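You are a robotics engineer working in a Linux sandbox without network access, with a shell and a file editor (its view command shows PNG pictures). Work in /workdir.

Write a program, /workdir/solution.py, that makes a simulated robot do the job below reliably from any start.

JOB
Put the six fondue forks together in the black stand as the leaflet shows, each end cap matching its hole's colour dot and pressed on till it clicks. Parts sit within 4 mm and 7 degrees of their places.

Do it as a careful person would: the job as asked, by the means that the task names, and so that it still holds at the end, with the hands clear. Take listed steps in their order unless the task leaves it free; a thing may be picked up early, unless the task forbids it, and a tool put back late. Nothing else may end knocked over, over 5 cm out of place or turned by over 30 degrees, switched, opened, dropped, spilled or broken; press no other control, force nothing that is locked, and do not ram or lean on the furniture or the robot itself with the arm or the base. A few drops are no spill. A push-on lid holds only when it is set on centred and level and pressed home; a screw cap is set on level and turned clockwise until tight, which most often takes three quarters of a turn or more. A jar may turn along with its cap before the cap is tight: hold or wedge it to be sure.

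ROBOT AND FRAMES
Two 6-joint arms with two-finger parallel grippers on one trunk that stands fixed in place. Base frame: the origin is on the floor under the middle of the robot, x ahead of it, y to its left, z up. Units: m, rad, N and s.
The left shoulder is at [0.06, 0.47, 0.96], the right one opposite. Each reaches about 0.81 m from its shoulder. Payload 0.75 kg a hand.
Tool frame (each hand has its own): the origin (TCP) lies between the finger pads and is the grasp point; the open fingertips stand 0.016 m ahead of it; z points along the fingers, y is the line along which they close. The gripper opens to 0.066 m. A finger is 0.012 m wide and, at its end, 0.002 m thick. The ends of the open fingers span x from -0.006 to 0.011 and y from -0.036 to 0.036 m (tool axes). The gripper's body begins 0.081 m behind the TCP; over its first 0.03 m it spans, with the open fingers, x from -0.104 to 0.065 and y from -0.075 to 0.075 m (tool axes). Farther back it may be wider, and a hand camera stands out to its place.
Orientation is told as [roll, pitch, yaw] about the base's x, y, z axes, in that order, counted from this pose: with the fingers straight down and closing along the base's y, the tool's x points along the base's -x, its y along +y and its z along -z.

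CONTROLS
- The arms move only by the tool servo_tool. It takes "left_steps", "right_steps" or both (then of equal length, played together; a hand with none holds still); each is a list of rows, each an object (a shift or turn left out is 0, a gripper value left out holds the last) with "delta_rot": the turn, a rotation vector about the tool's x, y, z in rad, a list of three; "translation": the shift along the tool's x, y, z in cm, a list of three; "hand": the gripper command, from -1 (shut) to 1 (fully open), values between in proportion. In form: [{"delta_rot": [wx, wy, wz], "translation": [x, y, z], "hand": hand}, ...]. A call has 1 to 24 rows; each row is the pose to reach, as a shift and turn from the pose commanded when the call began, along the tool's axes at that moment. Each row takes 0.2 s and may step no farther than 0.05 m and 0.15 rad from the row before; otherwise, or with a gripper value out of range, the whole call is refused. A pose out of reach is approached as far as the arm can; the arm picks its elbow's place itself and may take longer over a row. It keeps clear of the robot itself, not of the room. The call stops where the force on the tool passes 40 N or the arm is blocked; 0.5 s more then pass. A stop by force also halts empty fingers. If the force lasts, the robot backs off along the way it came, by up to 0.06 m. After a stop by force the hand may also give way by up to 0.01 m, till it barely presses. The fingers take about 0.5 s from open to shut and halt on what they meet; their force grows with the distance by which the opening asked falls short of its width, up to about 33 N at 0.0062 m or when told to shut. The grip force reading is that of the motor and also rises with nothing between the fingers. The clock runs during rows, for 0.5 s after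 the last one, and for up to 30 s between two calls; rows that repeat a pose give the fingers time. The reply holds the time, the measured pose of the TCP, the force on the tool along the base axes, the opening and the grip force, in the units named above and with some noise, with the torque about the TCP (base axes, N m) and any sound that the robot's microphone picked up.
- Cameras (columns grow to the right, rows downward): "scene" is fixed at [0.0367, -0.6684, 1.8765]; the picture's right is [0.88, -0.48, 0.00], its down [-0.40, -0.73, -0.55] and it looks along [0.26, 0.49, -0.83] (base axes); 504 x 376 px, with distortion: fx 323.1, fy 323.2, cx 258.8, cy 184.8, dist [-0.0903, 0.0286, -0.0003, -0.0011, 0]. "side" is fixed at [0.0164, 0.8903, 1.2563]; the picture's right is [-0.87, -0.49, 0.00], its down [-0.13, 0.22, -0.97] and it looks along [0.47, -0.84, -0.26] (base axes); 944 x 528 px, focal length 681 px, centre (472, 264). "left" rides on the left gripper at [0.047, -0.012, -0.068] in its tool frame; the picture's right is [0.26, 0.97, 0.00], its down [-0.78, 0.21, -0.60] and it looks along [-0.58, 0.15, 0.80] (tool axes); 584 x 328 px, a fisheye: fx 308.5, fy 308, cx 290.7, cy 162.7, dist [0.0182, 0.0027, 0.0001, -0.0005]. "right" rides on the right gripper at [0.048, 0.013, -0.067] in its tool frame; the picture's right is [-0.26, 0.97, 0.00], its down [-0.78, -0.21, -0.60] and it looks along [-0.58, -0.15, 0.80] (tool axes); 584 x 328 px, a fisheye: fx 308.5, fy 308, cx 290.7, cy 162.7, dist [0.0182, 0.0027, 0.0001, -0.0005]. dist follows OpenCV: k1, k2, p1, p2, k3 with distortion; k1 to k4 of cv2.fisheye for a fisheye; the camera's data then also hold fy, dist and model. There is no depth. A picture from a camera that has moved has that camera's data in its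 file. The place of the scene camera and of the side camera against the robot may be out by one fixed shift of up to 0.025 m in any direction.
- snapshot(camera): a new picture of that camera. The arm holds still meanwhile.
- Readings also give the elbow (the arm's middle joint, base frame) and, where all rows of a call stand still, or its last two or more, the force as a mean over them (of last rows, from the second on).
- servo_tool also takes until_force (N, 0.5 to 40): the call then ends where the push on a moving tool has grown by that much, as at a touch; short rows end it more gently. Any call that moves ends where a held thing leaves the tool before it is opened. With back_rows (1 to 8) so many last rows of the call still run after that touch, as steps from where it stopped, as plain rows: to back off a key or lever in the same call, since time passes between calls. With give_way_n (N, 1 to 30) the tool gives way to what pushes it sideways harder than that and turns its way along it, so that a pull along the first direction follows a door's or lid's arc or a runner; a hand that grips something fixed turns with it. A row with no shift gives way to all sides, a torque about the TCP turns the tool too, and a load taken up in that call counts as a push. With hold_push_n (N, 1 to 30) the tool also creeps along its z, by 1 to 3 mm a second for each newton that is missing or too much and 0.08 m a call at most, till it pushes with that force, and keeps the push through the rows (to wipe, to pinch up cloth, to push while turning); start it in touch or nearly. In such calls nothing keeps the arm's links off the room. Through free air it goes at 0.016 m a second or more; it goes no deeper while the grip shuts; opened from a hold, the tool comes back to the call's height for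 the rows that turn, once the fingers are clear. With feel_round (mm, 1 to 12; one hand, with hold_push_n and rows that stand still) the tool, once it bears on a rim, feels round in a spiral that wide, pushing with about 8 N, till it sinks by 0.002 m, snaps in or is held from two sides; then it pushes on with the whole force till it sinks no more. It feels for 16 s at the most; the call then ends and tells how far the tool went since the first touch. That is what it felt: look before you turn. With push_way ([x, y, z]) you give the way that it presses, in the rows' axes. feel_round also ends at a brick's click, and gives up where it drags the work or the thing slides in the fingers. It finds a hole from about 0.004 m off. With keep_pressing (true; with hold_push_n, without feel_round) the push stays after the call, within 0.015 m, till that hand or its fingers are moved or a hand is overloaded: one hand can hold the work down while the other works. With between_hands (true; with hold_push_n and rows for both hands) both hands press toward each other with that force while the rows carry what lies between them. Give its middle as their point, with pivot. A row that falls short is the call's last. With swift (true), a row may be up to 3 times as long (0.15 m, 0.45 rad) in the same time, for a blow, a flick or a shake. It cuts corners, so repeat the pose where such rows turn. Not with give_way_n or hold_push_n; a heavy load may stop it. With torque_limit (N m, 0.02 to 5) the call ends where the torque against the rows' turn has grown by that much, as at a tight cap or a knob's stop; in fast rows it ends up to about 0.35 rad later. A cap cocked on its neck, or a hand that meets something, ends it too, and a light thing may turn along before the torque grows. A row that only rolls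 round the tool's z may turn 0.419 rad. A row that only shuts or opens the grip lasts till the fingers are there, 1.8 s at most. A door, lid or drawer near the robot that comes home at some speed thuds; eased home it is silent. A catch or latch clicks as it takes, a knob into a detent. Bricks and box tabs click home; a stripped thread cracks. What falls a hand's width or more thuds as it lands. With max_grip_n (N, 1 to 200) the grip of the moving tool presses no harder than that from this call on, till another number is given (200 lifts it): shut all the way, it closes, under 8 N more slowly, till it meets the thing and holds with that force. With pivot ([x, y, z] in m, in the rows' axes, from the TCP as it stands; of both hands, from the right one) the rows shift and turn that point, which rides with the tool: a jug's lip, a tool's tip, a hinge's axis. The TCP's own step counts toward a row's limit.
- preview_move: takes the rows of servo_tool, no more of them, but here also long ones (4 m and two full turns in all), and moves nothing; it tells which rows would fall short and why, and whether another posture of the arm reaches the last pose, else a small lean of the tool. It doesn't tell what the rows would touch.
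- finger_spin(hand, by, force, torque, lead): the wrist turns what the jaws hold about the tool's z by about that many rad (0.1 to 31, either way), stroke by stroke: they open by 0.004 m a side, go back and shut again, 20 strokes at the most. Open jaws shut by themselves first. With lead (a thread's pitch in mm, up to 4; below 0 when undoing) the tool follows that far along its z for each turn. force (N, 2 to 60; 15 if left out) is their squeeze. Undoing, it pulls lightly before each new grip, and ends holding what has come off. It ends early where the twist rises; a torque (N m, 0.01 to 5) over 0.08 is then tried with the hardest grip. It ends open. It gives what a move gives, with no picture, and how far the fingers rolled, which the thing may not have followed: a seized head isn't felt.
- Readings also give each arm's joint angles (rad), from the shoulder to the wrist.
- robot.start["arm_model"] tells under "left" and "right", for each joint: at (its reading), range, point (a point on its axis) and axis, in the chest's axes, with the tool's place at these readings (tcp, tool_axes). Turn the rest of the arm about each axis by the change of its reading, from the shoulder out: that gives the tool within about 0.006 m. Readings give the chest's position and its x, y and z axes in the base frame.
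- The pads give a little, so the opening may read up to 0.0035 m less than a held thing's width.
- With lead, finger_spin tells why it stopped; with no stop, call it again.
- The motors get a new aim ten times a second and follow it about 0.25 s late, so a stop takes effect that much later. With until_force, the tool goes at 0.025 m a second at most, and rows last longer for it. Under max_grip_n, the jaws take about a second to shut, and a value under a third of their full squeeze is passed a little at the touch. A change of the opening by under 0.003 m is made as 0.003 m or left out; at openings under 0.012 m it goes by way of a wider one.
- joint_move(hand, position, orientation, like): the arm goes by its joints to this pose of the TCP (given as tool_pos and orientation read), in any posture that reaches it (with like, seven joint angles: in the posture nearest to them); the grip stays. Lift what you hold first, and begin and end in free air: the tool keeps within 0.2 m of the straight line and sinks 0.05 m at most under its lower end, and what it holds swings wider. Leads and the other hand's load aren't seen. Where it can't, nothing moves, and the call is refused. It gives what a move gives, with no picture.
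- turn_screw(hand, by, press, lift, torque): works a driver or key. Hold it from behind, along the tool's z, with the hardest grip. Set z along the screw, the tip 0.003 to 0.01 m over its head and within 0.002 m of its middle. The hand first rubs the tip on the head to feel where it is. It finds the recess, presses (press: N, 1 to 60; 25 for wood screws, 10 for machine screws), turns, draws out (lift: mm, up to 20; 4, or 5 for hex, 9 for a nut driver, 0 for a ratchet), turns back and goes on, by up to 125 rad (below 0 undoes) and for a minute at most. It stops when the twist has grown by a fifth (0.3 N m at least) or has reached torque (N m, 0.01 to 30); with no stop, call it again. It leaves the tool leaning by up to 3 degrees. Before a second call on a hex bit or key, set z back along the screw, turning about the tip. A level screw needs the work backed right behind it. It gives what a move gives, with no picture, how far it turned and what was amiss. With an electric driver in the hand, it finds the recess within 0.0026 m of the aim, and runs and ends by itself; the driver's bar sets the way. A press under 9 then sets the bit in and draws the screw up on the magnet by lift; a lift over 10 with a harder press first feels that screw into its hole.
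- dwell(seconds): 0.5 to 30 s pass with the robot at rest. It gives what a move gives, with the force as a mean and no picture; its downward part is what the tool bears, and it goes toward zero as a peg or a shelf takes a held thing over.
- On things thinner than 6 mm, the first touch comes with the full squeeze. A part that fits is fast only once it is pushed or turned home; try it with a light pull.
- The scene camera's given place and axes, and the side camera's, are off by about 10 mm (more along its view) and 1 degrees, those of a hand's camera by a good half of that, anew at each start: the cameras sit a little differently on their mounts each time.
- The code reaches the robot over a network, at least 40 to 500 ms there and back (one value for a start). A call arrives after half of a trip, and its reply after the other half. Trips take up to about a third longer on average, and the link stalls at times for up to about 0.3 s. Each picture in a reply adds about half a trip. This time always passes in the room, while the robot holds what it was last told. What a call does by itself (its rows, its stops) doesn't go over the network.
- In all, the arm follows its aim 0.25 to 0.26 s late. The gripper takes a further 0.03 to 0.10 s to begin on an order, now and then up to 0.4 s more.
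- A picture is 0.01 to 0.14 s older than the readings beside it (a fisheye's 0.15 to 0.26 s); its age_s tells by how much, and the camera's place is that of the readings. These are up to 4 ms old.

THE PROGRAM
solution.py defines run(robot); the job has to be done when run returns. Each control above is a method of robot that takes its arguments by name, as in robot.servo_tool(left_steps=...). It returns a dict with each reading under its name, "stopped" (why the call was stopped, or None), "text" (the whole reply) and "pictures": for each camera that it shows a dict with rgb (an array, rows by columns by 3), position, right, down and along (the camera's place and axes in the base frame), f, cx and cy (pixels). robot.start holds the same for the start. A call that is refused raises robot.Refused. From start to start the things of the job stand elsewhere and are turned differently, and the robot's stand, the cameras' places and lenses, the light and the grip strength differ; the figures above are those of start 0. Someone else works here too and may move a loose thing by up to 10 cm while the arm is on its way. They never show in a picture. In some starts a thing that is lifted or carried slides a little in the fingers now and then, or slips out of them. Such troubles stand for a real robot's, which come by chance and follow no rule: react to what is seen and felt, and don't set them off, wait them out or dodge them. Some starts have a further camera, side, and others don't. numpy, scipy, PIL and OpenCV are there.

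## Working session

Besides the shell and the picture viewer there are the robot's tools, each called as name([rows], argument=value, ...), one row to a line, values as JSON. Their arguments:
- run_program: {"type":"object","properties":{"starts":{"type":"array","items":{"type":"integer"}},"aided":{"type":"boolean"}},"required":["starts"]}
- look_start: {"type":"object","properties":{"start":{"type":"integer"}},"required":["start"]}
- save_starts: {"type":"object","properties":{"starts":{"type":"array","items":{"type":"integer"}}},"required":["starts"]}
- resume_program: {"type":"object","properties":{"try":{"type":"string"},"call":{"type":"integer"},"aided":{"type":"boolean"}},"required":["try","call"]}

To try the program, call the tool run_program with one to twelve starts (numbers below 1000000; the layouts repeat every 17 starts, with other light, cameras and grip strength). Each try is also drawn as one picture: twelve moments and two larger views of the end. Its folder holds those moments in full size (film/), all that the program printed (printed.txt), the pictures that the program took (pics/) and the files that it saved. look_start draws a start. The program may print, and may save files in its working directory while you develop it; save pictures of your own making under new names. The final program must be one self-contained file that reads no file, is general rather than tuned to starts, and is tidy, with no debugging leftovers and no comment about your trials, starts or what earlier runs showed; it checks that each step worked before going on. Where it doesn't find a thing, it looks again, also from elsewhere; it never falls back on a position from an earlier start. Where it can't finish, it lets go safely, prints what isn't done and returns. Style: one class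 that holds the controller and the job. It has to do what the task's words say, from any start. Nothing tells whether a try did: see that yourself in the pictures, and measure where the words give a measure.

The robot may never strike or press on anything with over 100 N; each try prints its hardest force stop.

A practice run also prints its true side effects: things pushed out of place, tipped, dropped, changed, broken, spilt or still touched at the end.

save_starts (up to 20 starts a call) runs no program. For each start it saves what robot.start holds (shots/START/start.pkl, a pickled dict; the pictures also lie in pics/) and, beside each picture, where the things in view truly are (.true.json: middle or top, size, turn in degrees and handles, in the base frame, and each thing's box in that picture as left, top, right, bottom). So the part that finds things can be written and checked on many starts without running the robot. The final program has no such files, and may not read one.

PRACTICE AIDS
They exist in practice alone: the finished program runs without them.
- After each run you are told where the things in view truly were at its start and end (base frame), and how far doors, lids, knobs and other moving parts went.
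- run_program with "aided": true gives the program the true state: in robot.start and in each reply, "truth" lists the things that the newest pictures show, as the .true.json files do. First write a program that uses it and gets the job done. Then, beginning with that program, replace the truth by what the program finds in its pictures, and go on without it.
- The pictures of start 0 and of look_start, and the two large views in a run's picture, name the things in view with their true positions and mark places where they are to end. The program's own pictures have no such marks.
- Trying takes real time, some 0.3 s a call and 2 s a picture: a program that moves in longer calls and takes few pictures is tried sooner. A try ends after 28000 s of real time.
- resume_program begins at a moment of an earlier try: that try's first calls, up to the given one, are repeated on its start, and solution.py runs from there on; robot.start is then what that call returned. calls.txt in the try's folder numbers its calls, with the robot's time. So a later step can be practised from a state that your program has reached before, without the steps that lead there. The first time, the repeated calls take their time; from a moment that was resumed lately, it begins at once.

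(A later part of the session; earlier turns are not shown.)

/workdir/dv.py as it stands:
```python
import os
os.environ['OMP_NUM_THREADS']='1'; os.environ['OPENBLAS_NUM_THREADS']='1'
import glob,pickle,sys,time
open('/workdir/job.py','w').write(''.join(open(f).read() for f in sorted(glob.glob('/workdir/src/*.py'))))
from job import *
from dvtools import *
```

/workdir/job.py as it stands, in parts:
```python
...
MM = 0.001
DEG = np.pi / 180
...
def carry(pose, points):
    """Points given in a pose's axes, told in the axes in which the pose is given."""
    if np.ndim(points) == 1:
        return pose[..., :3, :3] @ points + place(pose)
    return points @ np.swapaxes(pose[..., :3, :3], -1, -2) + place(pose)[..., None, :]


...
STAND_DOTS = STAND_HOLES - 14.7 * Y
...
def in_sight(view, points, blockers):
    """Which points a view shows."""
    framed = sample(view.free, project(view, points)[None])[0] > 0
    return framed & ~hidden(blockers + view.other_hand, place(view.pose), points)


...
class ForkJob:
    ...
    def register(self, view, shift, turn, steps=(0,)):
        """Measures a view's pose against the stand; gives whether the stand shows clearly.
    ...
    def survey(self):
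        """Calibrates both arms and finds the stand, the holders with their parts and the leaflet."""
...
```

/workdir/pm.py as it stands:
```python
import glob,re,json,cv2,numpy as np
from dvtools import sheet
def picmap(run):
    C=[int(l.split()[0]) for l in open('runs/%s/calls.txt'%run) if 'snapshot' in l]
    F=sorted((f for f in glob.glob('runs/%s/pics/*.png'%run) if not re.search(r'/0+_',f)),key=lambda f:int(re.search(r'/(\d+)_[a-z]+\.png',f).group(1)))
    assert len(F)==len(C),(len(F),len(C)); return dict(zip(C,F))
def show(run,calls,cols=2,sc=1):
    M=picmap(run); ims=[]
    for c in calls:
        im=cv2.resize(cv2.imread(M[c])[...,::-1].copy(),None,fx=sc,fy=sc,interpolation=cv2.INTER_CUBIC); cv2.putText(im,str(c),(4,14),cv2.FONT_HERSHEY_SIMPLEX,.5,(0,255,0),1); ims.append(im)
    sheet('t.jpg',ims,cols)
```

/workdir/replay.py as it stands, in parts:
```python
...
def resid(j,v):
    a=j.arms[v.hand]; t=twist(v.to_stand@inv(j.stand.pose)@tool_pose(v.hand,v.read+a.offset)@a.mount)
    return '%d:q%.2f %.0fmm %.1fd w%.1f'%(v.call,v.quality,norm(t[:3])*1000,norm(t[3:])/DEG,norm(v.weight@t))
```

View /workdir/t.jpg

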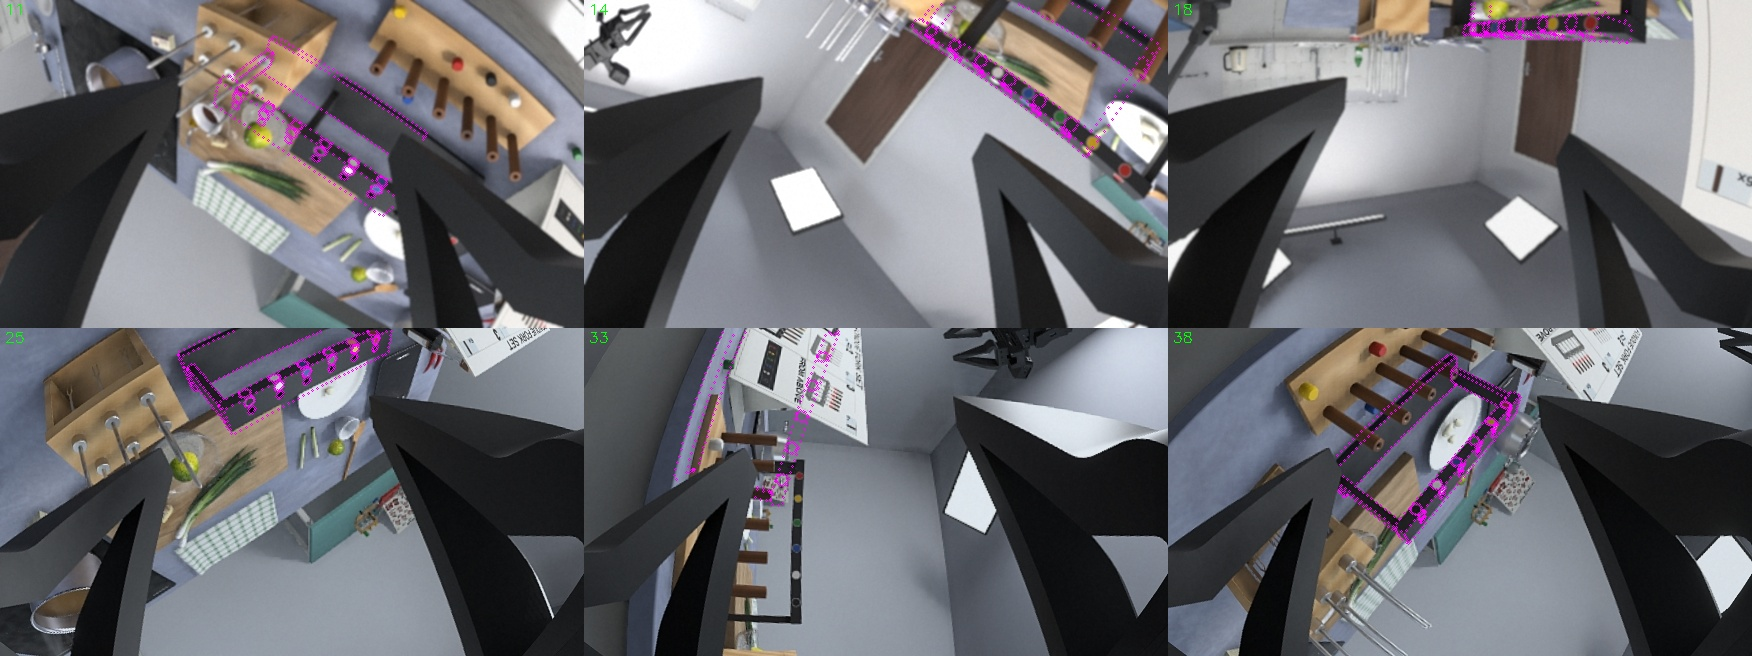

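```bash
cd /workdir && cat > t48.py <<'E'
from replay import *
class R(Replay):
    def calibrate(s,views):
        super().calibrate(views); s.V=list(views)
    def find_stand(s,hand):
        v=super().find_stand(hand); w=Record(**vars(v)); w.pose=s.stand.pose@inv(v.to_stand); base=w.pose
        n=in_sight(w,carry(s.stand.pose,STAND_DOTS*MM),[]).sum(); Q=[]
        for k in (-3,-2,-1,1,2,3):
            w.pose=base; s.register(w,4,1,(k,)); Q.append(w.quality)
        print(' ',hand,v.call,'q%.2f'%v.quality,'dots',n,np.array(Q),end=''); return v
    def find_holder(s,*a): raise StopIteration
for run in sys.argv[1:]:
    run=run.split('/')[-1]; j=R(run); print(run[-3:],end='')
    try: j.survey()
    except StopIteration: pass
    print('\n    ',' '.join(resid(j,v).split()[0]+'/'+resid(j,v).split()[-1] for v in j.V),'max off %.1f'%(max(abs(a.offset).max() for a in j.arms.values())/DEG))
E
python3 t48.py runs/035_* runs/039_* > o1.txt & python3 t48.py runs/040_* runs/041_* > o2.txt; wait; cat o1.txt o2.txt
```

```text
118  left 11 q0.65 dots 6 [0.32 0.37 0.47 0.52 0.47 0.36]  right 25 q0.60 dots 6 [0.29 0.35 0.43 0.36 0.28 0.22]
     11:q0.65/w2.9 14:q0.47/w5.8 18:q0.50/w0.8 21:q0.60/w4.0 25:q0.60/w1.9 30:q0.52/w3.5 36:q0.49/w3.1 39:q0.45/w2.8 max off 3.4
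119  left 12 q0.70 dots 5 [0.33 0.4  0.49 0.48 0.39 0.33]  right 27 q0.65 dots 6 [0.34 0.39 0.44 0.55 0.5  0.44]
     12:q0.70/w1.3 16:q0.47/w2.9 19:q0.51/w1.3 22:q0.58/w1.4 27:q0.65/w2.2 32:q0.56/w1.8 37:q0.45/w3.1 40:q0.46/w1.7 max off 2.3
120  left 12 q0.68 dots 5 [0.31 0.41 0.51 0.57 0.51 0.36]  right 27 q0.66 dots 6 [0.31 0.4  0.48 0.43 0.32 0.25]
     12:q0.68/w2.0 16:q0.45/w4.7 20:q0.54/w1.9 23:q0.59/w1.5 27:q0.66/w3.5 30:q0.49/w3.0 33:q0.45/w3.7 38:q0.48/w2.4 max off 2.6
121  left 11 q0.67 dots 4 [0.3  0.39 0.45 0.51 0.38 0.16]  right 25 q0.62 dots 6 [0.38 0.42 0.49 0.55 0.45 0.36]
     11:q0.67/w2.8 14:q0.59/w4.1 18:q0.57/w4.1 21:q0.66/w2.8 25:q0.62/w2.9 28:q0.45/w2.6 31:q0.52/w3.1 34:q0.60/w3.1 max off 2.8
122  left 12 q0.69 dots 6 [0.35 0.41 0.46 0.52 0.46 0.41]  right 25 q0.71 dots 6 [0.35 0.4  0.48 0.53 0.48 0.37]
     12:q0.69/w3.9 15:q0.54/w1.8 18:q0.55/w2.6 21:q0.58/w2.8 25:q0.71/w2.4 28:q0.48/w2.3 31:q0.44/w5.1 34:q0.50/w2.5 max off 4.9
123  left 14 q0.69 dots 6 [0.34 0.41 0.47 0.52 0.45 0.41]  right 29 q0.64 dots 6 [0.28 0.34 0.46 0.39 0.32 0.22]
     14:q0.69/w2.6 17:q0.50/w10.3 21:q0.63/w3.7 24:q0.54/w2.7 29:q0.64/w3.3 32:q0.50/w3.0 35:q0.41/w2.7 38:q0.46/w2.4 max off 2.6
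124  left 12 q0.64 dots 6 [0.33 0.38 0.42 0.51 0.45 0.41]  right 30 q0.68 dots 6 [0.33 0.38 0.46 0.5  0.42 0.34]
     12:q0.64/w2.5 15:q0.38/w4.8 19:q0.50/w5.5 24:q0.57/w2.4 30:q0.68/w1.4 35:q0.50/w4.8 40:q0.40/w2.7 43:q0.50/w3.1 max off 2.4
125  left 11 q0.66 dots 4 [0.27 0.38 0.43 0.47 0.39 0.16]  right 25 q0.45 dots 6 [0.31 0.39 0.41 0.42 0.27 0.25]
     11:q0.66/w2.7 14:q0.59/w6.7 18:q0.58/w2.5 21:q0.61/w2.6 25:q0.45/w22.2 28:q0.46/w3.1 31:q0.55/w1.4 34:q0.61/w2.6 max off 5.7
126  left 11 q0.70 dots 5 [0.34 0.4  0.48 0.52 0.47 0.39]  right 25 q0.68 dots 6 [0.4  0.47 0.51 0.53 0.49 0.4 ]
     11:q0.70/w2.6 14:q0.54/w3.3 18:q0.57/w4.5 21:q0.66/w2.4 25:q0.68/w2.9 28:q0.55/w2.4 31:q0.53/w1.3 36:q0.50/w3.8 max off 1.3
127  left 11 q0.47 dots 4 [0.2  0.33 0.36 0.66 0.47 0.31]  right 25 q0.60 dots 6 [0.28 0.34 0.4  0.38 0.32 0.24]
     11:q0.47/w57.1 14:q0.49/w7.1 18:q0.56/w3.5 21:q0.57/w3.8 25:q0.60/w1.3 29:q0.47/w4.2 32:q0.45/w2.8 35:q0.58/w1.1 max off 3.0
128  left 12 q0.64 dots 6 [0.29 0.36 0.46 0.45 0.38 0.32]  right 30 q0.64 dots 6 [0.29 0.37 0.41 0.46 0.44 0.42]
     12:q0.64/w0.9 15:q0.49/w3.2 19:q0.56/w2.0 24:q0.55/w1.4 30:q0.64/w1.7 33:q0.42/w4.8 36:q0.62/w1.4 39:q0.48/w2.1 max off 1.9
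129  left 12 q0.70 dots 5 [0.37 0.46 0.53 0.53 0.44 0.37]  right 27 q0.72 dots 6 [0.4  0.46 0.51 0.58 0.53 0.5 ]
     12:q0.70/w2.0 15:q0.46/w4.4 18:q0.56/w1.7 21:q0.60/w2.4 27:q0.72/w3.3 30:q0.47/w5.0 33:q0.54/w2.5 36:q0.52/w3.4 max off 4.1
130  left 11 q0.67 dots 4 [0.3  0.39 0.45 0.48 0.31 0.15]  right 26 q0.62 dots 6 [0.38 0.43 0.5  0.43 0.39 0.3 ]
     11:q0.67/w3.3 14:q0.59/w2.9 18:q0.59/w2.6 22:q0.57/w4.3 26:q0.62/w5.9 29:q0.54/w3.0 32:q0.47/w3.2 35:q0.53/w5.3 max off 6.5
131  left 11 q0.48 dots 3 [0.25 0.32 0.38 0.34 0.3  0.14]  right 29 q0.68 dots 6 [0.24 0.34 0.42 0.47 0.36 0.29]
     11:q0.48/w14.4 14:q0.64/w2.4 17:q0.42/w5.3 21:q0.58/w2.6 29:q0.68/w1.9 34:q0.54/w3.0 39:q0.50/w1.6 42:q0.49/w2.8 max off 1.4
132  left 11 q0.67 dots 6 [0.31 0.36 0.42 0.48 0.39 0.3 ]  right 29 q0.69 dots 6 [0.39 0.43 0.52 0.56 0.55 0.46]
     11:q0.67/w1.7 16:q0.60/w3.4 21:q0.54/w2.5 24:q0.55/w3.7 29:q0.69/w2.3 32:q0.45/w5.0 36:q0.54/w3.0 39:q0.52/w1.8 max off 5.3
133  left 12 q0.65 dots 4 [0.28 0.38 0.43 0.46 0.36 0.22]  right 26 q0.62 dots 5 [0.3  0.32 0.41 0.4  0.39 0.33]
     12:q0.65/w1.8 15:q0.46/w5.5 19:q0.50/w3.3 22:q0.56/w2.0 26:q0.62/w2.9 31:q0.54/w9.9 36:q0.55/w2.7 40:q0.54/w3.3 max off 2.6
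134  left 11 q0.66 dots 6 [0.28 0.39 0.45 0.47 0.4  0.32]  right 24 q0.68 dots 6 [0.32 0.38 0.47 0.51 0.46 0.34]
     11:q0.66/w1.3 14:q0.44/w3.2 17:q0.54/w3.3 20:q0.51/w2.9 24:q0.68/w1.3 27:q0.58/w2.7 32:q0.55/w5.5 37:q0.60/w1.8 max off 1.9
135  left 11 q0.64 dots 6 [0.32 0.37 0.47 0.49 0.45 0.35]  right 25 q0.62 dots 6 [0.28 0.34 0.45 0.42 0.33 0.26]
     11:q0.64/w3.1 14:q0.46/w1.9 18:q0.50/w0.9 21:q0.55/w2.2 25:q0.62/w2.6 30:q0.48/w7.6 35:q0.46/w3.6 38:q0.51/w4.9 max off 3.5
136  left 12 q0.70 dots 5 [0.33 0.41 0.49 0.5  0.42 0.37]  right 26 q0.69 dots 6 [0.32 0.38 0.46 0.49 0.36 0.29]
     12:q0.70/w1.4 16:q0.47/w2.1 19:q0.50/w2.9 22:q0.60/w2.5 26:q0.69/w3.0 29:q0.52/w1.0 33:q0.55/w2.6 36:q0.50/w4.0 max off 2.3
137  left 11 q0.54 dots 4 [0.27 0.41 0.45 0.5  0.34 0.24]  right 25 q0.68 dots 6 [0.31 0.42 0.48 0.5  0.39 0.34]
     11:q0.54/w19.3 14:q0.53/w5.5 18:q0.51/w3.0 21:q0.58/w1.5 25:q0.68/w2.0 30:q0.54/w10.7 35:q0.56/w2.1 38:q0.48/w1.5 max off 2.4
138  left 11 q0.65 dots 5 [0.28 0.35 0.45 0.53 0.47 0.29]  right 24 q0.64 dots 6 [0.38 0.43 0.48 0.51 0.46 0.36]
     11:q0.65/w3.2 14:q0.57/w3.4 17:q0.59/w3.4 20:q0.63/w1.7 24:q0.64/w1.3 27:q0.47/w1.7 30:q0.58/w1.8 33:q0.59/w2.9 max off 3.0
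139  left 12 q0.68 dots 6 [0.35 0.4  0.44 0.45 0.35 0.27]  right 25 q0.71 dots 5 [0.4  0.47 0.53 0.56 0.52 0.4 ]
     12:q0.68/w1.5 15:q0.54/w4.0 18:q0.47/w3.2 21:q0.57/w3.4 25:q0.71/w2.3 30:q0.49/w6.7 35:q0.37/w2.7 38:q0.54/w1.9 max off 5.2
140  left 11 q0.35 dots 6 [0.17 0.17 0.23 0.41 0.47 0.7 ]  right 25 q0.65 dots 6 [0.36 0.41 0.48 0.44 0.38 0.34]
     11:q0.35/w49.3 14:q0.44/w9.7 18:q0.47/w59.2 25:q0.65/w95.5 33:q0.33/w15.2 38:q0.52/w69.9 max off 15.4
```

```bash
cd /workdir && ls && wc -l src/*.py solution.py && cmp solution.py keep/job_v039.py && cat src/e_looking.py
```

```text
G.pkl
G1.0.pkl
G1.6.pkl
__pycache__
an1.py
an2.py
an3.py
an4.py
an5.py
dev.py
devjob.py
dv.py
dvtools.py
e1.py
e2.py
e3.py
ed.py
f1.py
f2.py
f3.py
f4.py
f5.py
f6.py
f7.py
fin.py
fit0.py
geo.py
job.py
keep
ld.py
mont.py
o1.txt
o2.txt
pics
pm.py
rec.py
replay.py
runs
shots
solution.py
src
start0
stub_drop.py
stub_full.py
stub_lay.py
t.jpg
t1.jpg
t1.py
t10.py
t11.py
t12.py
t13.py
t14.py
t15.py
t16.py
t17.py
t18.py
t19.py
t2.py
t20.py
t21.py
t22.py
t23.py
t24.py
t25.py
t26.py
t27.py
t28.py
t29.py
t3.py
t30.py
t31.py
t32.py
t33.py
t34.py
t35.py
t36.py
t37.py
t38.py
t39.py
t4.py
t40.py
t41.py
t42.py
t43.py
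t44.py
t45.py
t46.py
t47.py
t48.py
t5.py
t6.py
t7.py
t8.py
t9.py
t_list.py
v
   130 src/a_geometry.py
   202 src/b_shapes.py
   307 src/c_vision.py
   251 src/d_motion.py
   163 src/e_looking.py
   300 src/f_survey.py
   445 src/g_work.py
  1798 solution.py
  3596 total
    # ------------------------------------------------------------ looking

    def snap(self, hand):
        """A picture from a hand at rest, placed by the calibrated joint readings."""
        self.take_reply(self.robot.dwell(seconds=1.0))
        arm = self.arms[hand]
        view = read_view(self.new_name("view"), self.robot.snapshot(camera=hand)["pictures"][hand])
        view.hand, view.read = hand, self.joints(hand) - arm.offset
        if arm.lens is None:
            self.calibrate_mount(view)
        view.pose = self.tool(hand) @ arm.mount
        view.own_hand = self.hand_things(hand, inv(arm.mount))
        view.other_hand = self.hand_things(OTHER[hand], self.tool(OTHER[hand]))
        self.mask_fingers(view)
        if self.opening(hand) > 0.06:
            arm.lens = Record(focal=view.focal, bend=view.bend, centre=view.centre, pose=arm.mount,
                              free=cv2.erode(view.free, np.ones((25, 25), np.uint8), borderValue=0))
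        return view

    def calibrate_mount(self, view):
        """Finds where the camera sits on its hand from the fingers in its picture."""
        arm, fingers = self.arms[view.hand], self.hand_things(view.hand, frame())[:2]
        tries = []
        for _ in range(3):
            view.pose = arm.mount
            for shift, turn in ((5, 0.6), (1.5, 0.3)):
                search([view], fingers, [freedom([view], view.pose, shift, turn)], [], self.rng, 5000)
            fit([view], fingers, [freedom([view], view.pose, 3, 0.4)], [])
            tries.append((agreement([view], fingers, []), view.pose))
        arm.mount = max(tries, key=lambda pair: pair[0])[1]

    @staticmethod
    def mask_fingers(view):
        """Marks the pixels that the hand's own fingers cover."""
        pixels = np.dstack(np.meshgrid(*(np.arange(0, size, 4) for size in view.size))) + 1.5
        plane = (pixels.reshape(-1, 2) - view.centre) / view.focal
        angle = norm(plane, axis=1, keepdims=True)
        rays = np.c_[unit(plane) * np.sin(angle), np.cos(angle)]
        covered = hidden(view.own_hand, ZERO, 0.2 * rays)
        covered = cv2.dilate(covered.reshape(pixels.shape[:2]).astype(np.uint8), np.ones((2, 2), np.uint8))
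        view.free = 1 - cv2.resize(covered, tuple(view.size), interpolation=cv2.INTER_NEAREST)
        view.fields.clear()

    def look(self, hand, targets, distances, prefer, other_at=(), ignore=()):
        """Moves a hand to the most preferred pose that shows all targets, and takes a picture.
        prefer rates rows of joint angles and camera places."""
        arm, rng, count = self.arms[hand], self.rng, 12000
        targets, other_at = np.atleast_2d(targets), [self.joints(OTHER[hand]), *other_at]
        yaw, tilt, roll = rng.uniform((-100, -5, -60), (100, 100, 60), (count, 3)).T * DEG
        tools = turned(Z, yaw) @ turned(Y, np.pi / 2 + tilt) @ turned(Z, roll)
        rays = unit(rng.uniform((-0.35, -0.45, 1), (0.35, 0.25, 1), (count, 3)))
        aimed = carry(arm.mount, rays * rng.uniform(*distances, (count, 1)))
        tools = frame(targets.mean(0)) @ tools @ frame(-aimed)
        joints = joints_for(hand, tools)
        shown = sample(arm.lens.free, project(arm.lens, carry(inv(tools), targets))).all(1)
        usable = shown & (self.joint_margin(hand, joints) > 0.08)
        if not usable.any():
            return None
        joints, eyes = joints[usable], place(tools[usable] @ arm.mount)
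        order = np.argsort(-prefer(joints, eyes))
        blockers = [thing for thing in self.things if thing not in ignore]
        blockers += self.hand_things(OTHER[hand], self.tool(OTHER[hand]))
        failures = 0
        for some in np.array_split(order, len(order) // 100 + 1):
            for index in some[self.room(hand, joints[some], FULL_OPENING, other_at=other_at) > 0.02]:
                if failures < 6 and not hidden(blockers, eyes[index], targets).any():
                    path = self.route(hand, joints[index], 25)
                    if path:
                        self.travel(hand, joints[index], path)
                        if self.opening(hand) < 0.06:
                            self.set_opening(hand, FULL_OPENING)
                        return self.snap(hand)
                    failures += 1
        return None

    # ------------------------------------------------------------ calibration

    def register(self, view, shift, turn, steps=(0,)):
        """Measures a view's pose against the stand; gives whether the stand shows clearly.
        The row of holes repeats, so the pose may be tried some steps along it as well."""
        guess, tries = view.pose, []
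        for step in steps:
            view.pose = frame(step * PITCH * MM * self.stand.pose[:3, 0]) @ guess
            for share in (1, 0.25):
                search([view], self.landmarks(), [freedom([view], view.pose, share * shift, share * turn)],
                       self.things, self.rng)
            self.refine(view)
            tries.append((view.quality, view.pose))
        view.pose = max(tries, key=lambda pair: pair[0])[1]
        return self.refine(view)

    def landmarks(self):
        return [thing for thing in self.things if thing.kind in ("stand", "board", "rack", "handle")]

    def refine(self, view):
        spread = fit([view], self.landmarks(), [freedom([view], view.pose, 10, 2)], self.things)
        floor = np.diag(np.repeat([0.5 * MM, 0.06 * DEG], 3) ** 2)
        view.weight = np.linalg.cholesky(inv(spread + floor)).T
        view.to_stand = inv(view.pose) @ self.stand.pose
        view.quality = agreement([view], self.landmarks(), self.things, 200)
        return view.quality > 0.3

    def calibrate(self, views):
        """Fits the joint offsets of both arms and the stand's pose to registered views."""
        def stand_pose(values):
            return frame((*values[12:14], COUNTER_TOP), values[14] * Z)

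        def cameras(values, hand):
            reads = np.array([view.read for view in views if view.hand == hand]).reshape(-1, 6)
            offset = values[:12].reshape(2, 6)[HANDS.index(hand)]
            return tool_pose(hand, reads + offset) @ self.arms[hand].mount

        def misses(values):
            poses = inv(stand_pose(values)) @ np.concatenate([cameras(values, hand) for hand in HANDS])
            return np.concatenate([view.weight @ twist(view.to_stand @ pose) for view, pose in zip(views, poses)]
                                  + [values[:12] / (2.5 * DEG)])

        views = sorted(views, key=lambda view: view.hand)
        start = np.r_[self.arms["left"].offset, self.arms["right"].offset, twist(self.stand.pose)[[0, 1, 5]]]
        values = least_squares(misses, start, loss="soft_l1", f_scale=2, x_scale=0.01).x
        self.arms["left"].offset, self.arms["right"].offset = values[:12].reshape(2, 6)
        motion = stand_pose(values) @ inv(self.stand.pose)
        for thing in self.things[2:]:
            thing.pose = motion @ thing.pose
        for view in views:
            view.pose = self.stand.pose @ inv(view.to_stand)

    def find_stand(self, hand):
        """Looks over the counter from above till the stand shows; gives that view."""
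        spots = [np.array([0.5, y, 1.02]) for y in (0.03, 0.18, -0.12, 0.33, -0.27)]
        if self.stand:
            spots.insert(0, carry(self.stand.pose, 0.12 * Z))
        else:
            self.stand = self.add("stand", STAND, frame())
        for spot in spots:
            view = self.overlook(hand, spot, (0.3, 0.42))
            if view:
                known, guess, best = self.stand.pose, view.pose, None
                for self.stand.pose in dot_rows(view):
                    view.pose = guess
                    if self.register(view, 12, 2, (-1, 0, 1)) and (best is None or view.quality > best.quality):
                        best = Record(**vars(view))
                self.stand.pose = guess @ best.to_stand if best else known
                if best:
                    return best
        raise RuntimeError("the stand was not found")

    def stand_views(self, hand, views, count, distances):
        """Adds views of the stand from postures unlike the earlier ones, calibrating with each."""
        def unlike(joints, eyes):
            earlier = np.array([view.read for view in views if view.hand == hand])
            apart = norm((joints[:, None] - earlier) * (2, 2, 1.5, 1, 1, 0.7), axis=2).min(1)
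            rays = unit(eyes - targets.mean(0)) @ self.stand.pose[:3, :3]
            return apart - 5 * np.maximum(0, 0.45 + rays[:, 1]) - 5 * np.maximum(0, 0.2 - rays[:, 2])

        for _ in range(count):
            targets = carry(self.stand.pose, np.r_[STAND_DOTS[[0, 2, 3, 5]] + 2 * Z, [60 * Z]] * MM)
            view = self.look(hand, targets, distances, unlike)
            rough = sum(earlier.hand == hand for earlier in views) < 3
            if view and self.register(view, *((12, 2.5, (-1, 0, 1)) if rough else (5, 0.8))):
                views.append(view)
                self.calibrate(views)
```

```bash
cd /workdir && cat src/f_survey.py
```

```text
    # ------------------------------------------------------------ finding things

    def overlook(self, hand, spot, distances, toward=(-0.6, 0, 0.8)):
        """A view of the counter round a spot, as nearly as may be from the given side."""
        def steep(joints, eyes):
            return unit(eyes - spot) @ toward - 0.02 * abs(joints - self.joints(hand)).max(1)

        patch = spot + distances[0] * np.array([-0.2 * X, 0.2 * X, -0.25 * Y, 0.25 * Y])
        return self.look(hand, patch, distances, steep, ignore=self.things)

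    def find_holder(self, views, name, form, kind, spots):
        """Finds a holder by the pattern of the parts on it, and adds them all."""
        step = 4 * MM
        grid = counter_grid(step, COUNTER_TOP + spots[0, 2] * MM)
        score = sweep(views, PARTS[kind].shape, frame(grid), 1.5)
        tries = []
        for pose in lattice(score, step, spots, np.ones(len(spots)), 3):
            group = [self.new_thing(name, form, pose)]
            group += [self.new_thing(kind, PARTS[kind].shape, pose @ frame(spot * MM)) for spot in spots]
            search(views, group, [sliding(group, 4, 2)], self.things + group, self.rng, 500)
            fit(views, group, [sliding(group, 4, 2)], self.things + group)
            tries.append((agreement(views, group, self.things + group, 300), group))
        quality, group = max(tries, key=lambda pair: pair[0])
        if quality < 0.2:
            return None
        self.things += group
        return group[0]

    def find_leaflet(self, views):
        """Finds the leaning leaflet, which the arms must keep clear of."""
        grid = counter_grid(10 * MM)[:32].reshape(-1, 1, 3)
        poses = (frame(grid, np.outer(np.arange(-115, -60, 6) * DEG, Z)) @ turned(X, LEAFLET_LEAN)).reshape(-1, 4, 4)
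        tries = []
        for index in np.argsort(-sweep(views, LEAFLET, poses, 3))[:8]:
            leaflet = self.new_thing("leaflet", LEAFLET, poses[index])
            search(views, [leaflet], [sliding([leaflet], 8, 4)], self.things, self.rng, 300)
            tries.append((agreement(views, [leaflet], self.things, 100), leaflet))
        quality, leaflet = max(tries, key=lambda pair: pair[0])
        if quality < 0.25:
            return None
        self.things.append(leaflet)
        return leaflet

    def find_juicer(self, views):
        """Finds the glass juicer close behind the work, with its board, by the lime on it."""
        grid, votes = level_grid(np.array([0.65, -0.2, COUNTER_TOP + LIME_HEIGHT]), 0.25, 5 * MM), 0
        for view in views:
            red, green, blue = np.moveaxis(sample(view.rgb, project(view, grid)).astype(float), 2, 0)
            votes = votes + ((green > 1.8 * blue + 10) & (green > 0.85 * red))
        votes = cv2.GaussianBlur(votes.astype(np.float32), (0, 0), 3)
        if votes.max() > 2:
            self.add("juicer", JUICER, frame(grid[peaks(votes, 1, 3)[0]] - LIME_HEIGHT * Z))

    def adjust(self, views):
        """Fits views and things to one another, then calibrates the arms on the result."""
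        for view in views:
            if view.quality < 0.5:
                arm = self.arms[view.hand]
                view.pose = tool_pose(view.hand, view.read + arm.offset) @ arm.mount
                self.register(view, 10, 2, (-1, 0, 1))
        views = [view for view in views if view.quality > 0.4]
        groups = [[holder] + self.loose(kind) for holder, kind in ((self.board, "handle"), (self.rack, "stem"))]
        freedoms = [freedom([view], view.pose, 4, 0.6) for view in views]
        freedoms += [sliding(group, 4, 1) for group in groups]
        fit(views, [self.stand] + sum(groups, []), freedoms, self.things)
        self.calibrate([view for view in views if self.refine(view)])

    def survey(self):
        """Calibrates both arms and finds the stand, the holders with their parts and the leaflet."""
        views, wide, leaflet = [], [], None
        for hand in HANDS:
            self.park(hand)
            self.snap(hand)
        for hand in HANDS:
            views.append(self.find_stand(hand))
            self.calibrate(views)
            self.stand_views(hand, views, 3, (0.28, 0.42))
            self.park(hand)
        for x, ys in ((0.4, (0.3, 0.08)), (0.46, (0.38, 0.18)), (0.35, (0.22, 0))):
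            for hand in HANDS:
                side = np.sign(SHOULDER[hand][1])
                spots = [np.array([x, side * y, 0.97]) for y in ys]
                wide += filter(None, [self.overlook(hand, spot, (0.33, 0.42)) for spot in spots])
                self.park(hand)
            for view in wide:
                guess = view.pose
                if not self.register(view, 4, 0.6):
                    view.pose = guess
            self.board = self.board or self.find_holder(views + wide, "board", BOARD, "handle", BOARD_SPOTS)
            self.rack = self.rack or self.find_holder(views + wide, "rack", RACK, "stem", RACK_HOLES)
            leaflet = leaflet or self.find_leaflet(views[::2] + wide)
            if self.board and self.rack and leaflet:
                break
        if not (self.board and self.rack):
            raise RuntimeError("the stems and handles were not found")
        self.unexplored.shape = CAP_LEVEL
        views += [view for view in wide if self.register(view, 3, 0.5)]
        self.adjust(views)
        for hand in HANDS:
            self.stand_views(hand, views, 3, (0.2, 0.3))
            self.park(hand)
        self.adjust(views)
        self.find_juicer(views)
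        dots = [tint(views, carry(self.stand.pose, ring(dot - Y, 3, Y).outline[:, :3]), self.things)
                for dot in STAND_FRONT_DOTS]
        wood = self.colour_of(views, self.loose("handle")[2])
        if any(colour is None for colour in dots + [wood]):
            raise RuntimeError("the colours were not seen")
        self.dots, self.wood = np.array(dots), wood
        return views

    # ------------------------------------------------------------ finding loose parts

    def loose(self, kind):
        placed = sum(self.forks, [])
        return [thing for thing in self.things if thing.kind == kind and thing not in placed]

    def open_holes(self, kind):
        """The holes whose fork takes a part of this kind next."""
        return [hole for hole, fork in enumerate(self.forks) if len(fork) == list(PARTS).index(kind)]

    def missing(self, kind):
        return len(self.open_holes(kind)) - len(self.loose(kind))

    def ground(self, points):
        """The points moved onto the top beneath them, and their room from the things there."""
        points = points * (1, 1, 0) + COUNTER_TOP * Z
        for holder in (self.board, self.stand):
            _, _, middle, _, _, half, _ = holder.shape.prisms[0]
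            points[distance_to(holder, points + 5 * MM * Z) < 0, 2] = COUNTER_TOP + middle + half
        others = [thing for thing in self.things if thing not in (self.board, self.unexplored)]
        return points, np.min([distance_to(thing, points + 20 * MM * Z) for thing in others], 0)

    @staticmethod
    def resting(part, shift):
        """The freedom of a part at rest."""
        if is_fallen(part):
            return freedom([part], frame(middle_of(part)), (shift, shift, 1.5), (2, 2, 8))
        return sliding([part], shift, 0 if part.kind in PARTS else 3)

    def detect(self, view, kind, grid, count):
        """Poses over a level grid at which a view may show a part at rest: for each of
        the likeliest places, the best of each group of stances."""
        form, ways, step = PARTS[kind].shape, stances(kind), norm(grid[0, 1] - grid[0, 0])
        grid, room = self.ground(grid)
        near = (room > 2 * MM) & (norm(grid - place(view.pose), axis=2) < 0.5)
        near &= sample(view.free, project(view, grid)) > 0
        score, poses = np.zeros(near.shape), []
        for way in ways[::2] if near.any() else ():
            score[near] = np.maximum(score[near], sweep([view], form, frame(grid[near]) @ way, 2))
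        for top in peaks(score, count, 5):
            if near[top]:
                close = frame(self.ground(level_grid(grid[top], 1.2 * step, 0.4 * step))[0].reshape(-1, 1, 3)) @ ways
                scores = sweep([view], form, close, 1)
                groups = [[0], *np.array_split(np.arange(1, len(ways)), 4)]
                best = [group[scores[:, group].max(0).argmax()] for group in groups]
                poses += [close[scores[:, way].argmax(), way] for way in best
                          if way == 0 or scores[:, way].max() > 0.7 * scores.max()]
        return poses

    def weigh(self, views, part):
        """Fits a resting part to some views; gives how clearly they show it."""
        free = self.resting(part, 2)
        search(views, [part], [free], self.things, self.rng, 200)
        fit(views, [part], [free], self.things)
        quality = agreement(views, [part], self.things + [part], 0.5 * len(part.shape.outline), part.kind == "cap")
        quality -= 0.03 * is_fallen(part)
        if part.kind == "stem" and is_fallen(part):
            return min(quality, 0.6 * lies_free(views, part, self.things))
        return quality

    def identify(self, view_sets, kind, poses):
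        """The parts that sets of views bear out among likely poses, the clearest first."""
        spec, kept = PARTS[kind], []
        parts = [self.new_thing(kind, spec.shape, pose) for pose in poses]
        for part in parts:
            part.quality = np.mean([self.weigh(views, part) for views in view_sets])
        axis = np.outer(spec.middle + np.linspace(-0.8, 0.8, 21) * (spec.middle - spec.end), Z)
        for part in sorted(parts, key=lambda part: -part.quality):
            others = kept + [thing for thing in self.things if thing.kind == kind]
            if part.quality > 0.35 and all(distance_to(other, carry(part.pose, axis)).min() > 3 * MM
                                           for other in others):
                kept.append(part)
        return kept

    def colour_of(self, views, part):
        others = [thing for thing in self.things if thing is not part]
        return tint(views, carry(part.pose, PARTS[part.kind].swatch * MM), others)

    def hole_for(self, views, cap):
        """The hole whose dot has a cap's colour, or None."""
        colour = self.colour_of(views, cap)
        if colour is None:
            return None
        unlike = norm(self.dots - colour, axis=1)
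        return int(unlike.argmin()) if unlike.min() < 0.3 else None

    def is_wanted(self, views, part):
        """Whether a part is one of those missing; a cap is marked with its hole."""
        if part.kind == "cap":
            part.hole = self.hole_for(views, part)
            return part.hole in set(self.open_holes("cap")) - {cap.hole for cap in self.loose("cap")}
        if part.kind == "handle":
            colour = self.colour_of(views, part)
            if colour is None or norm(colour - self.wood) > 0.25:
                return False
        return self.missing(part.kind) > 0

    def inspect(self, spot, distances, worth=None, earlier=()):
        """A registered view of a spot by the hand that can take it, from another side than
        the earlier views; worth lists the places that it should show as well."""
        for hand in sorted(HANDS, key=lambda hand: norm(spot - SHOULDER[hand])):
            def rate(joints, eyes):
                rays = unit(eyes - spot)
                value = -abs(rays[:, 2] - 0.75)
                for view in earlier:
                    value += abs(rays @ unit(np.cross(Z, place(view.pose) - spot)))
                if worth:
                    lens = self.arms[hand].lens
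                    local = carry(inv(tool_pose(hand, joints)), np.array(worth))
                    value += (sample(lens.free, project(lens, local)) * (norm(local, axis=2) < 0.36)).mean(1) * 2
                return value

            self.park(OTHER[hand])
            view = self.look(hand, spot, distances, rate)
            if view:
                guess = view.pose
                if not self.register(view, 3, 0.5):
                    view.pose = guess
                return view
        return None

    def confirm(self, part):
        """Looks closely at a doubtful part from two sides, since from one a standing cap has the
        outline of a lying one. Gives the part as it is found there, or None."""
        kind, middle, poses, views = part.kind, middle_of(part), [part.pose], []
        while part and len(views) < 2:
            view = self.inspect(middle + 9 * MM * Z, (0.13, 0.22) if kind == "cap" else (0.18, 0.28), earlier=views)
            if not view:
                return None
            views.append(view)
            poses += self.detect(view, kind, level_grid(middle, 24 * MM, 2 * MM), 4)
            parts = self.identify([[view] for view in views], kind, poses)
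            part = next((part for part in parts if part.quality > 0.45 and self.is_wanted(views, part)), None)
        return part

    def find_parts(self, kind):
        """Looks, each time where least has been seen, till no part of this kind is missing."""
        centre = self.lost_at if self.lost_at is not None else carry(self.stand.pose, -0.14 * Y)
        cells, room = (grid.reshape(-1, *grid.shape[2:]) for grid in self.ground(counter_grid(15 * MM)))
        cells += 12 * MM * Z
        unseen = np.exp(-(norm((cells - centre)[:, :2], axis=1) / 0.22) ** 2) * (room > 10 * MM)
        seats = {hole: self.seat(kind, hole) for hole in self.open_holes(kind)}
        places = list(seats.values()) + [self.rack.pose @ frame(hole * MM) for hole in RACK_HOLES if kind == "stem"]
        views, doubted = [], []
        self.unexplored.shape = CAP_LEVEL
        self.searches += 1
        for turn in range(14):
            spot = centre + 20 * MM * Z if turn == 0 else cells[unseen.argmax()]
            worth = cells[self.rng.choice(len(cells), 120, p=unseen / unseen.sum())]
            view = self.inspect(spot, (0.2, 0.32), list(worth))
            unseen[norm(cells - spot, axis=1) < 0.04] *= 0.2
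            if not view:
                continue
            views.append(view)
            unseen[in_sight(view, cells, self.things) & (norm(cells - place(view.pose), axis=1) < 0.4)] *= 0.08
            for part in self.identify([views], kind, places + self.detect(view, kind, counter_grid(5 * MM), 12)):
                if not self.is_wanted(views, part):
                    continue
                if part.quality < 0.58 or is_fallen(part) or self.unrest:
                    if sum(norm(middle_of(part) - earlier) < 10 * MM for earlier in doubted) > 1:
                        continue
                    doubted.append(middle_of(part))
                    part = self.confirm(part)
                if part:
                    self.keep(part, seats)
            if not self.missing(kind):
                self.lost_at, self.searches = None, 0
                return
        raise RuntimeError(f"a {kind} was not found")

    def keep(self, part, seats):
        """Adds a found part to the known things, and to its fork if it sits in one."""
        self.things.append(part)
        for hole, seat in seats.items():
            if norm(place(part.pose) - place(seat)) < 6 * MM and getattr(part, "hole", hole) == hole:
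                self.forks[hole].append(part)

    def unseat(self, part):
        """Takes a part off its fork's list; gives whether it was on one."""
        forks = [fork for fork in self.forks if part in fork]
        for fork in forks:
            fork.remove(part)
        return bool(forks)

    def lose(self, part):
        """Forgets a part that is not where it was thought to be."""
        self.unseat(part)
        self.things.remove(part)
        self.lost_at, self.searches = middle_of(part), 0
```

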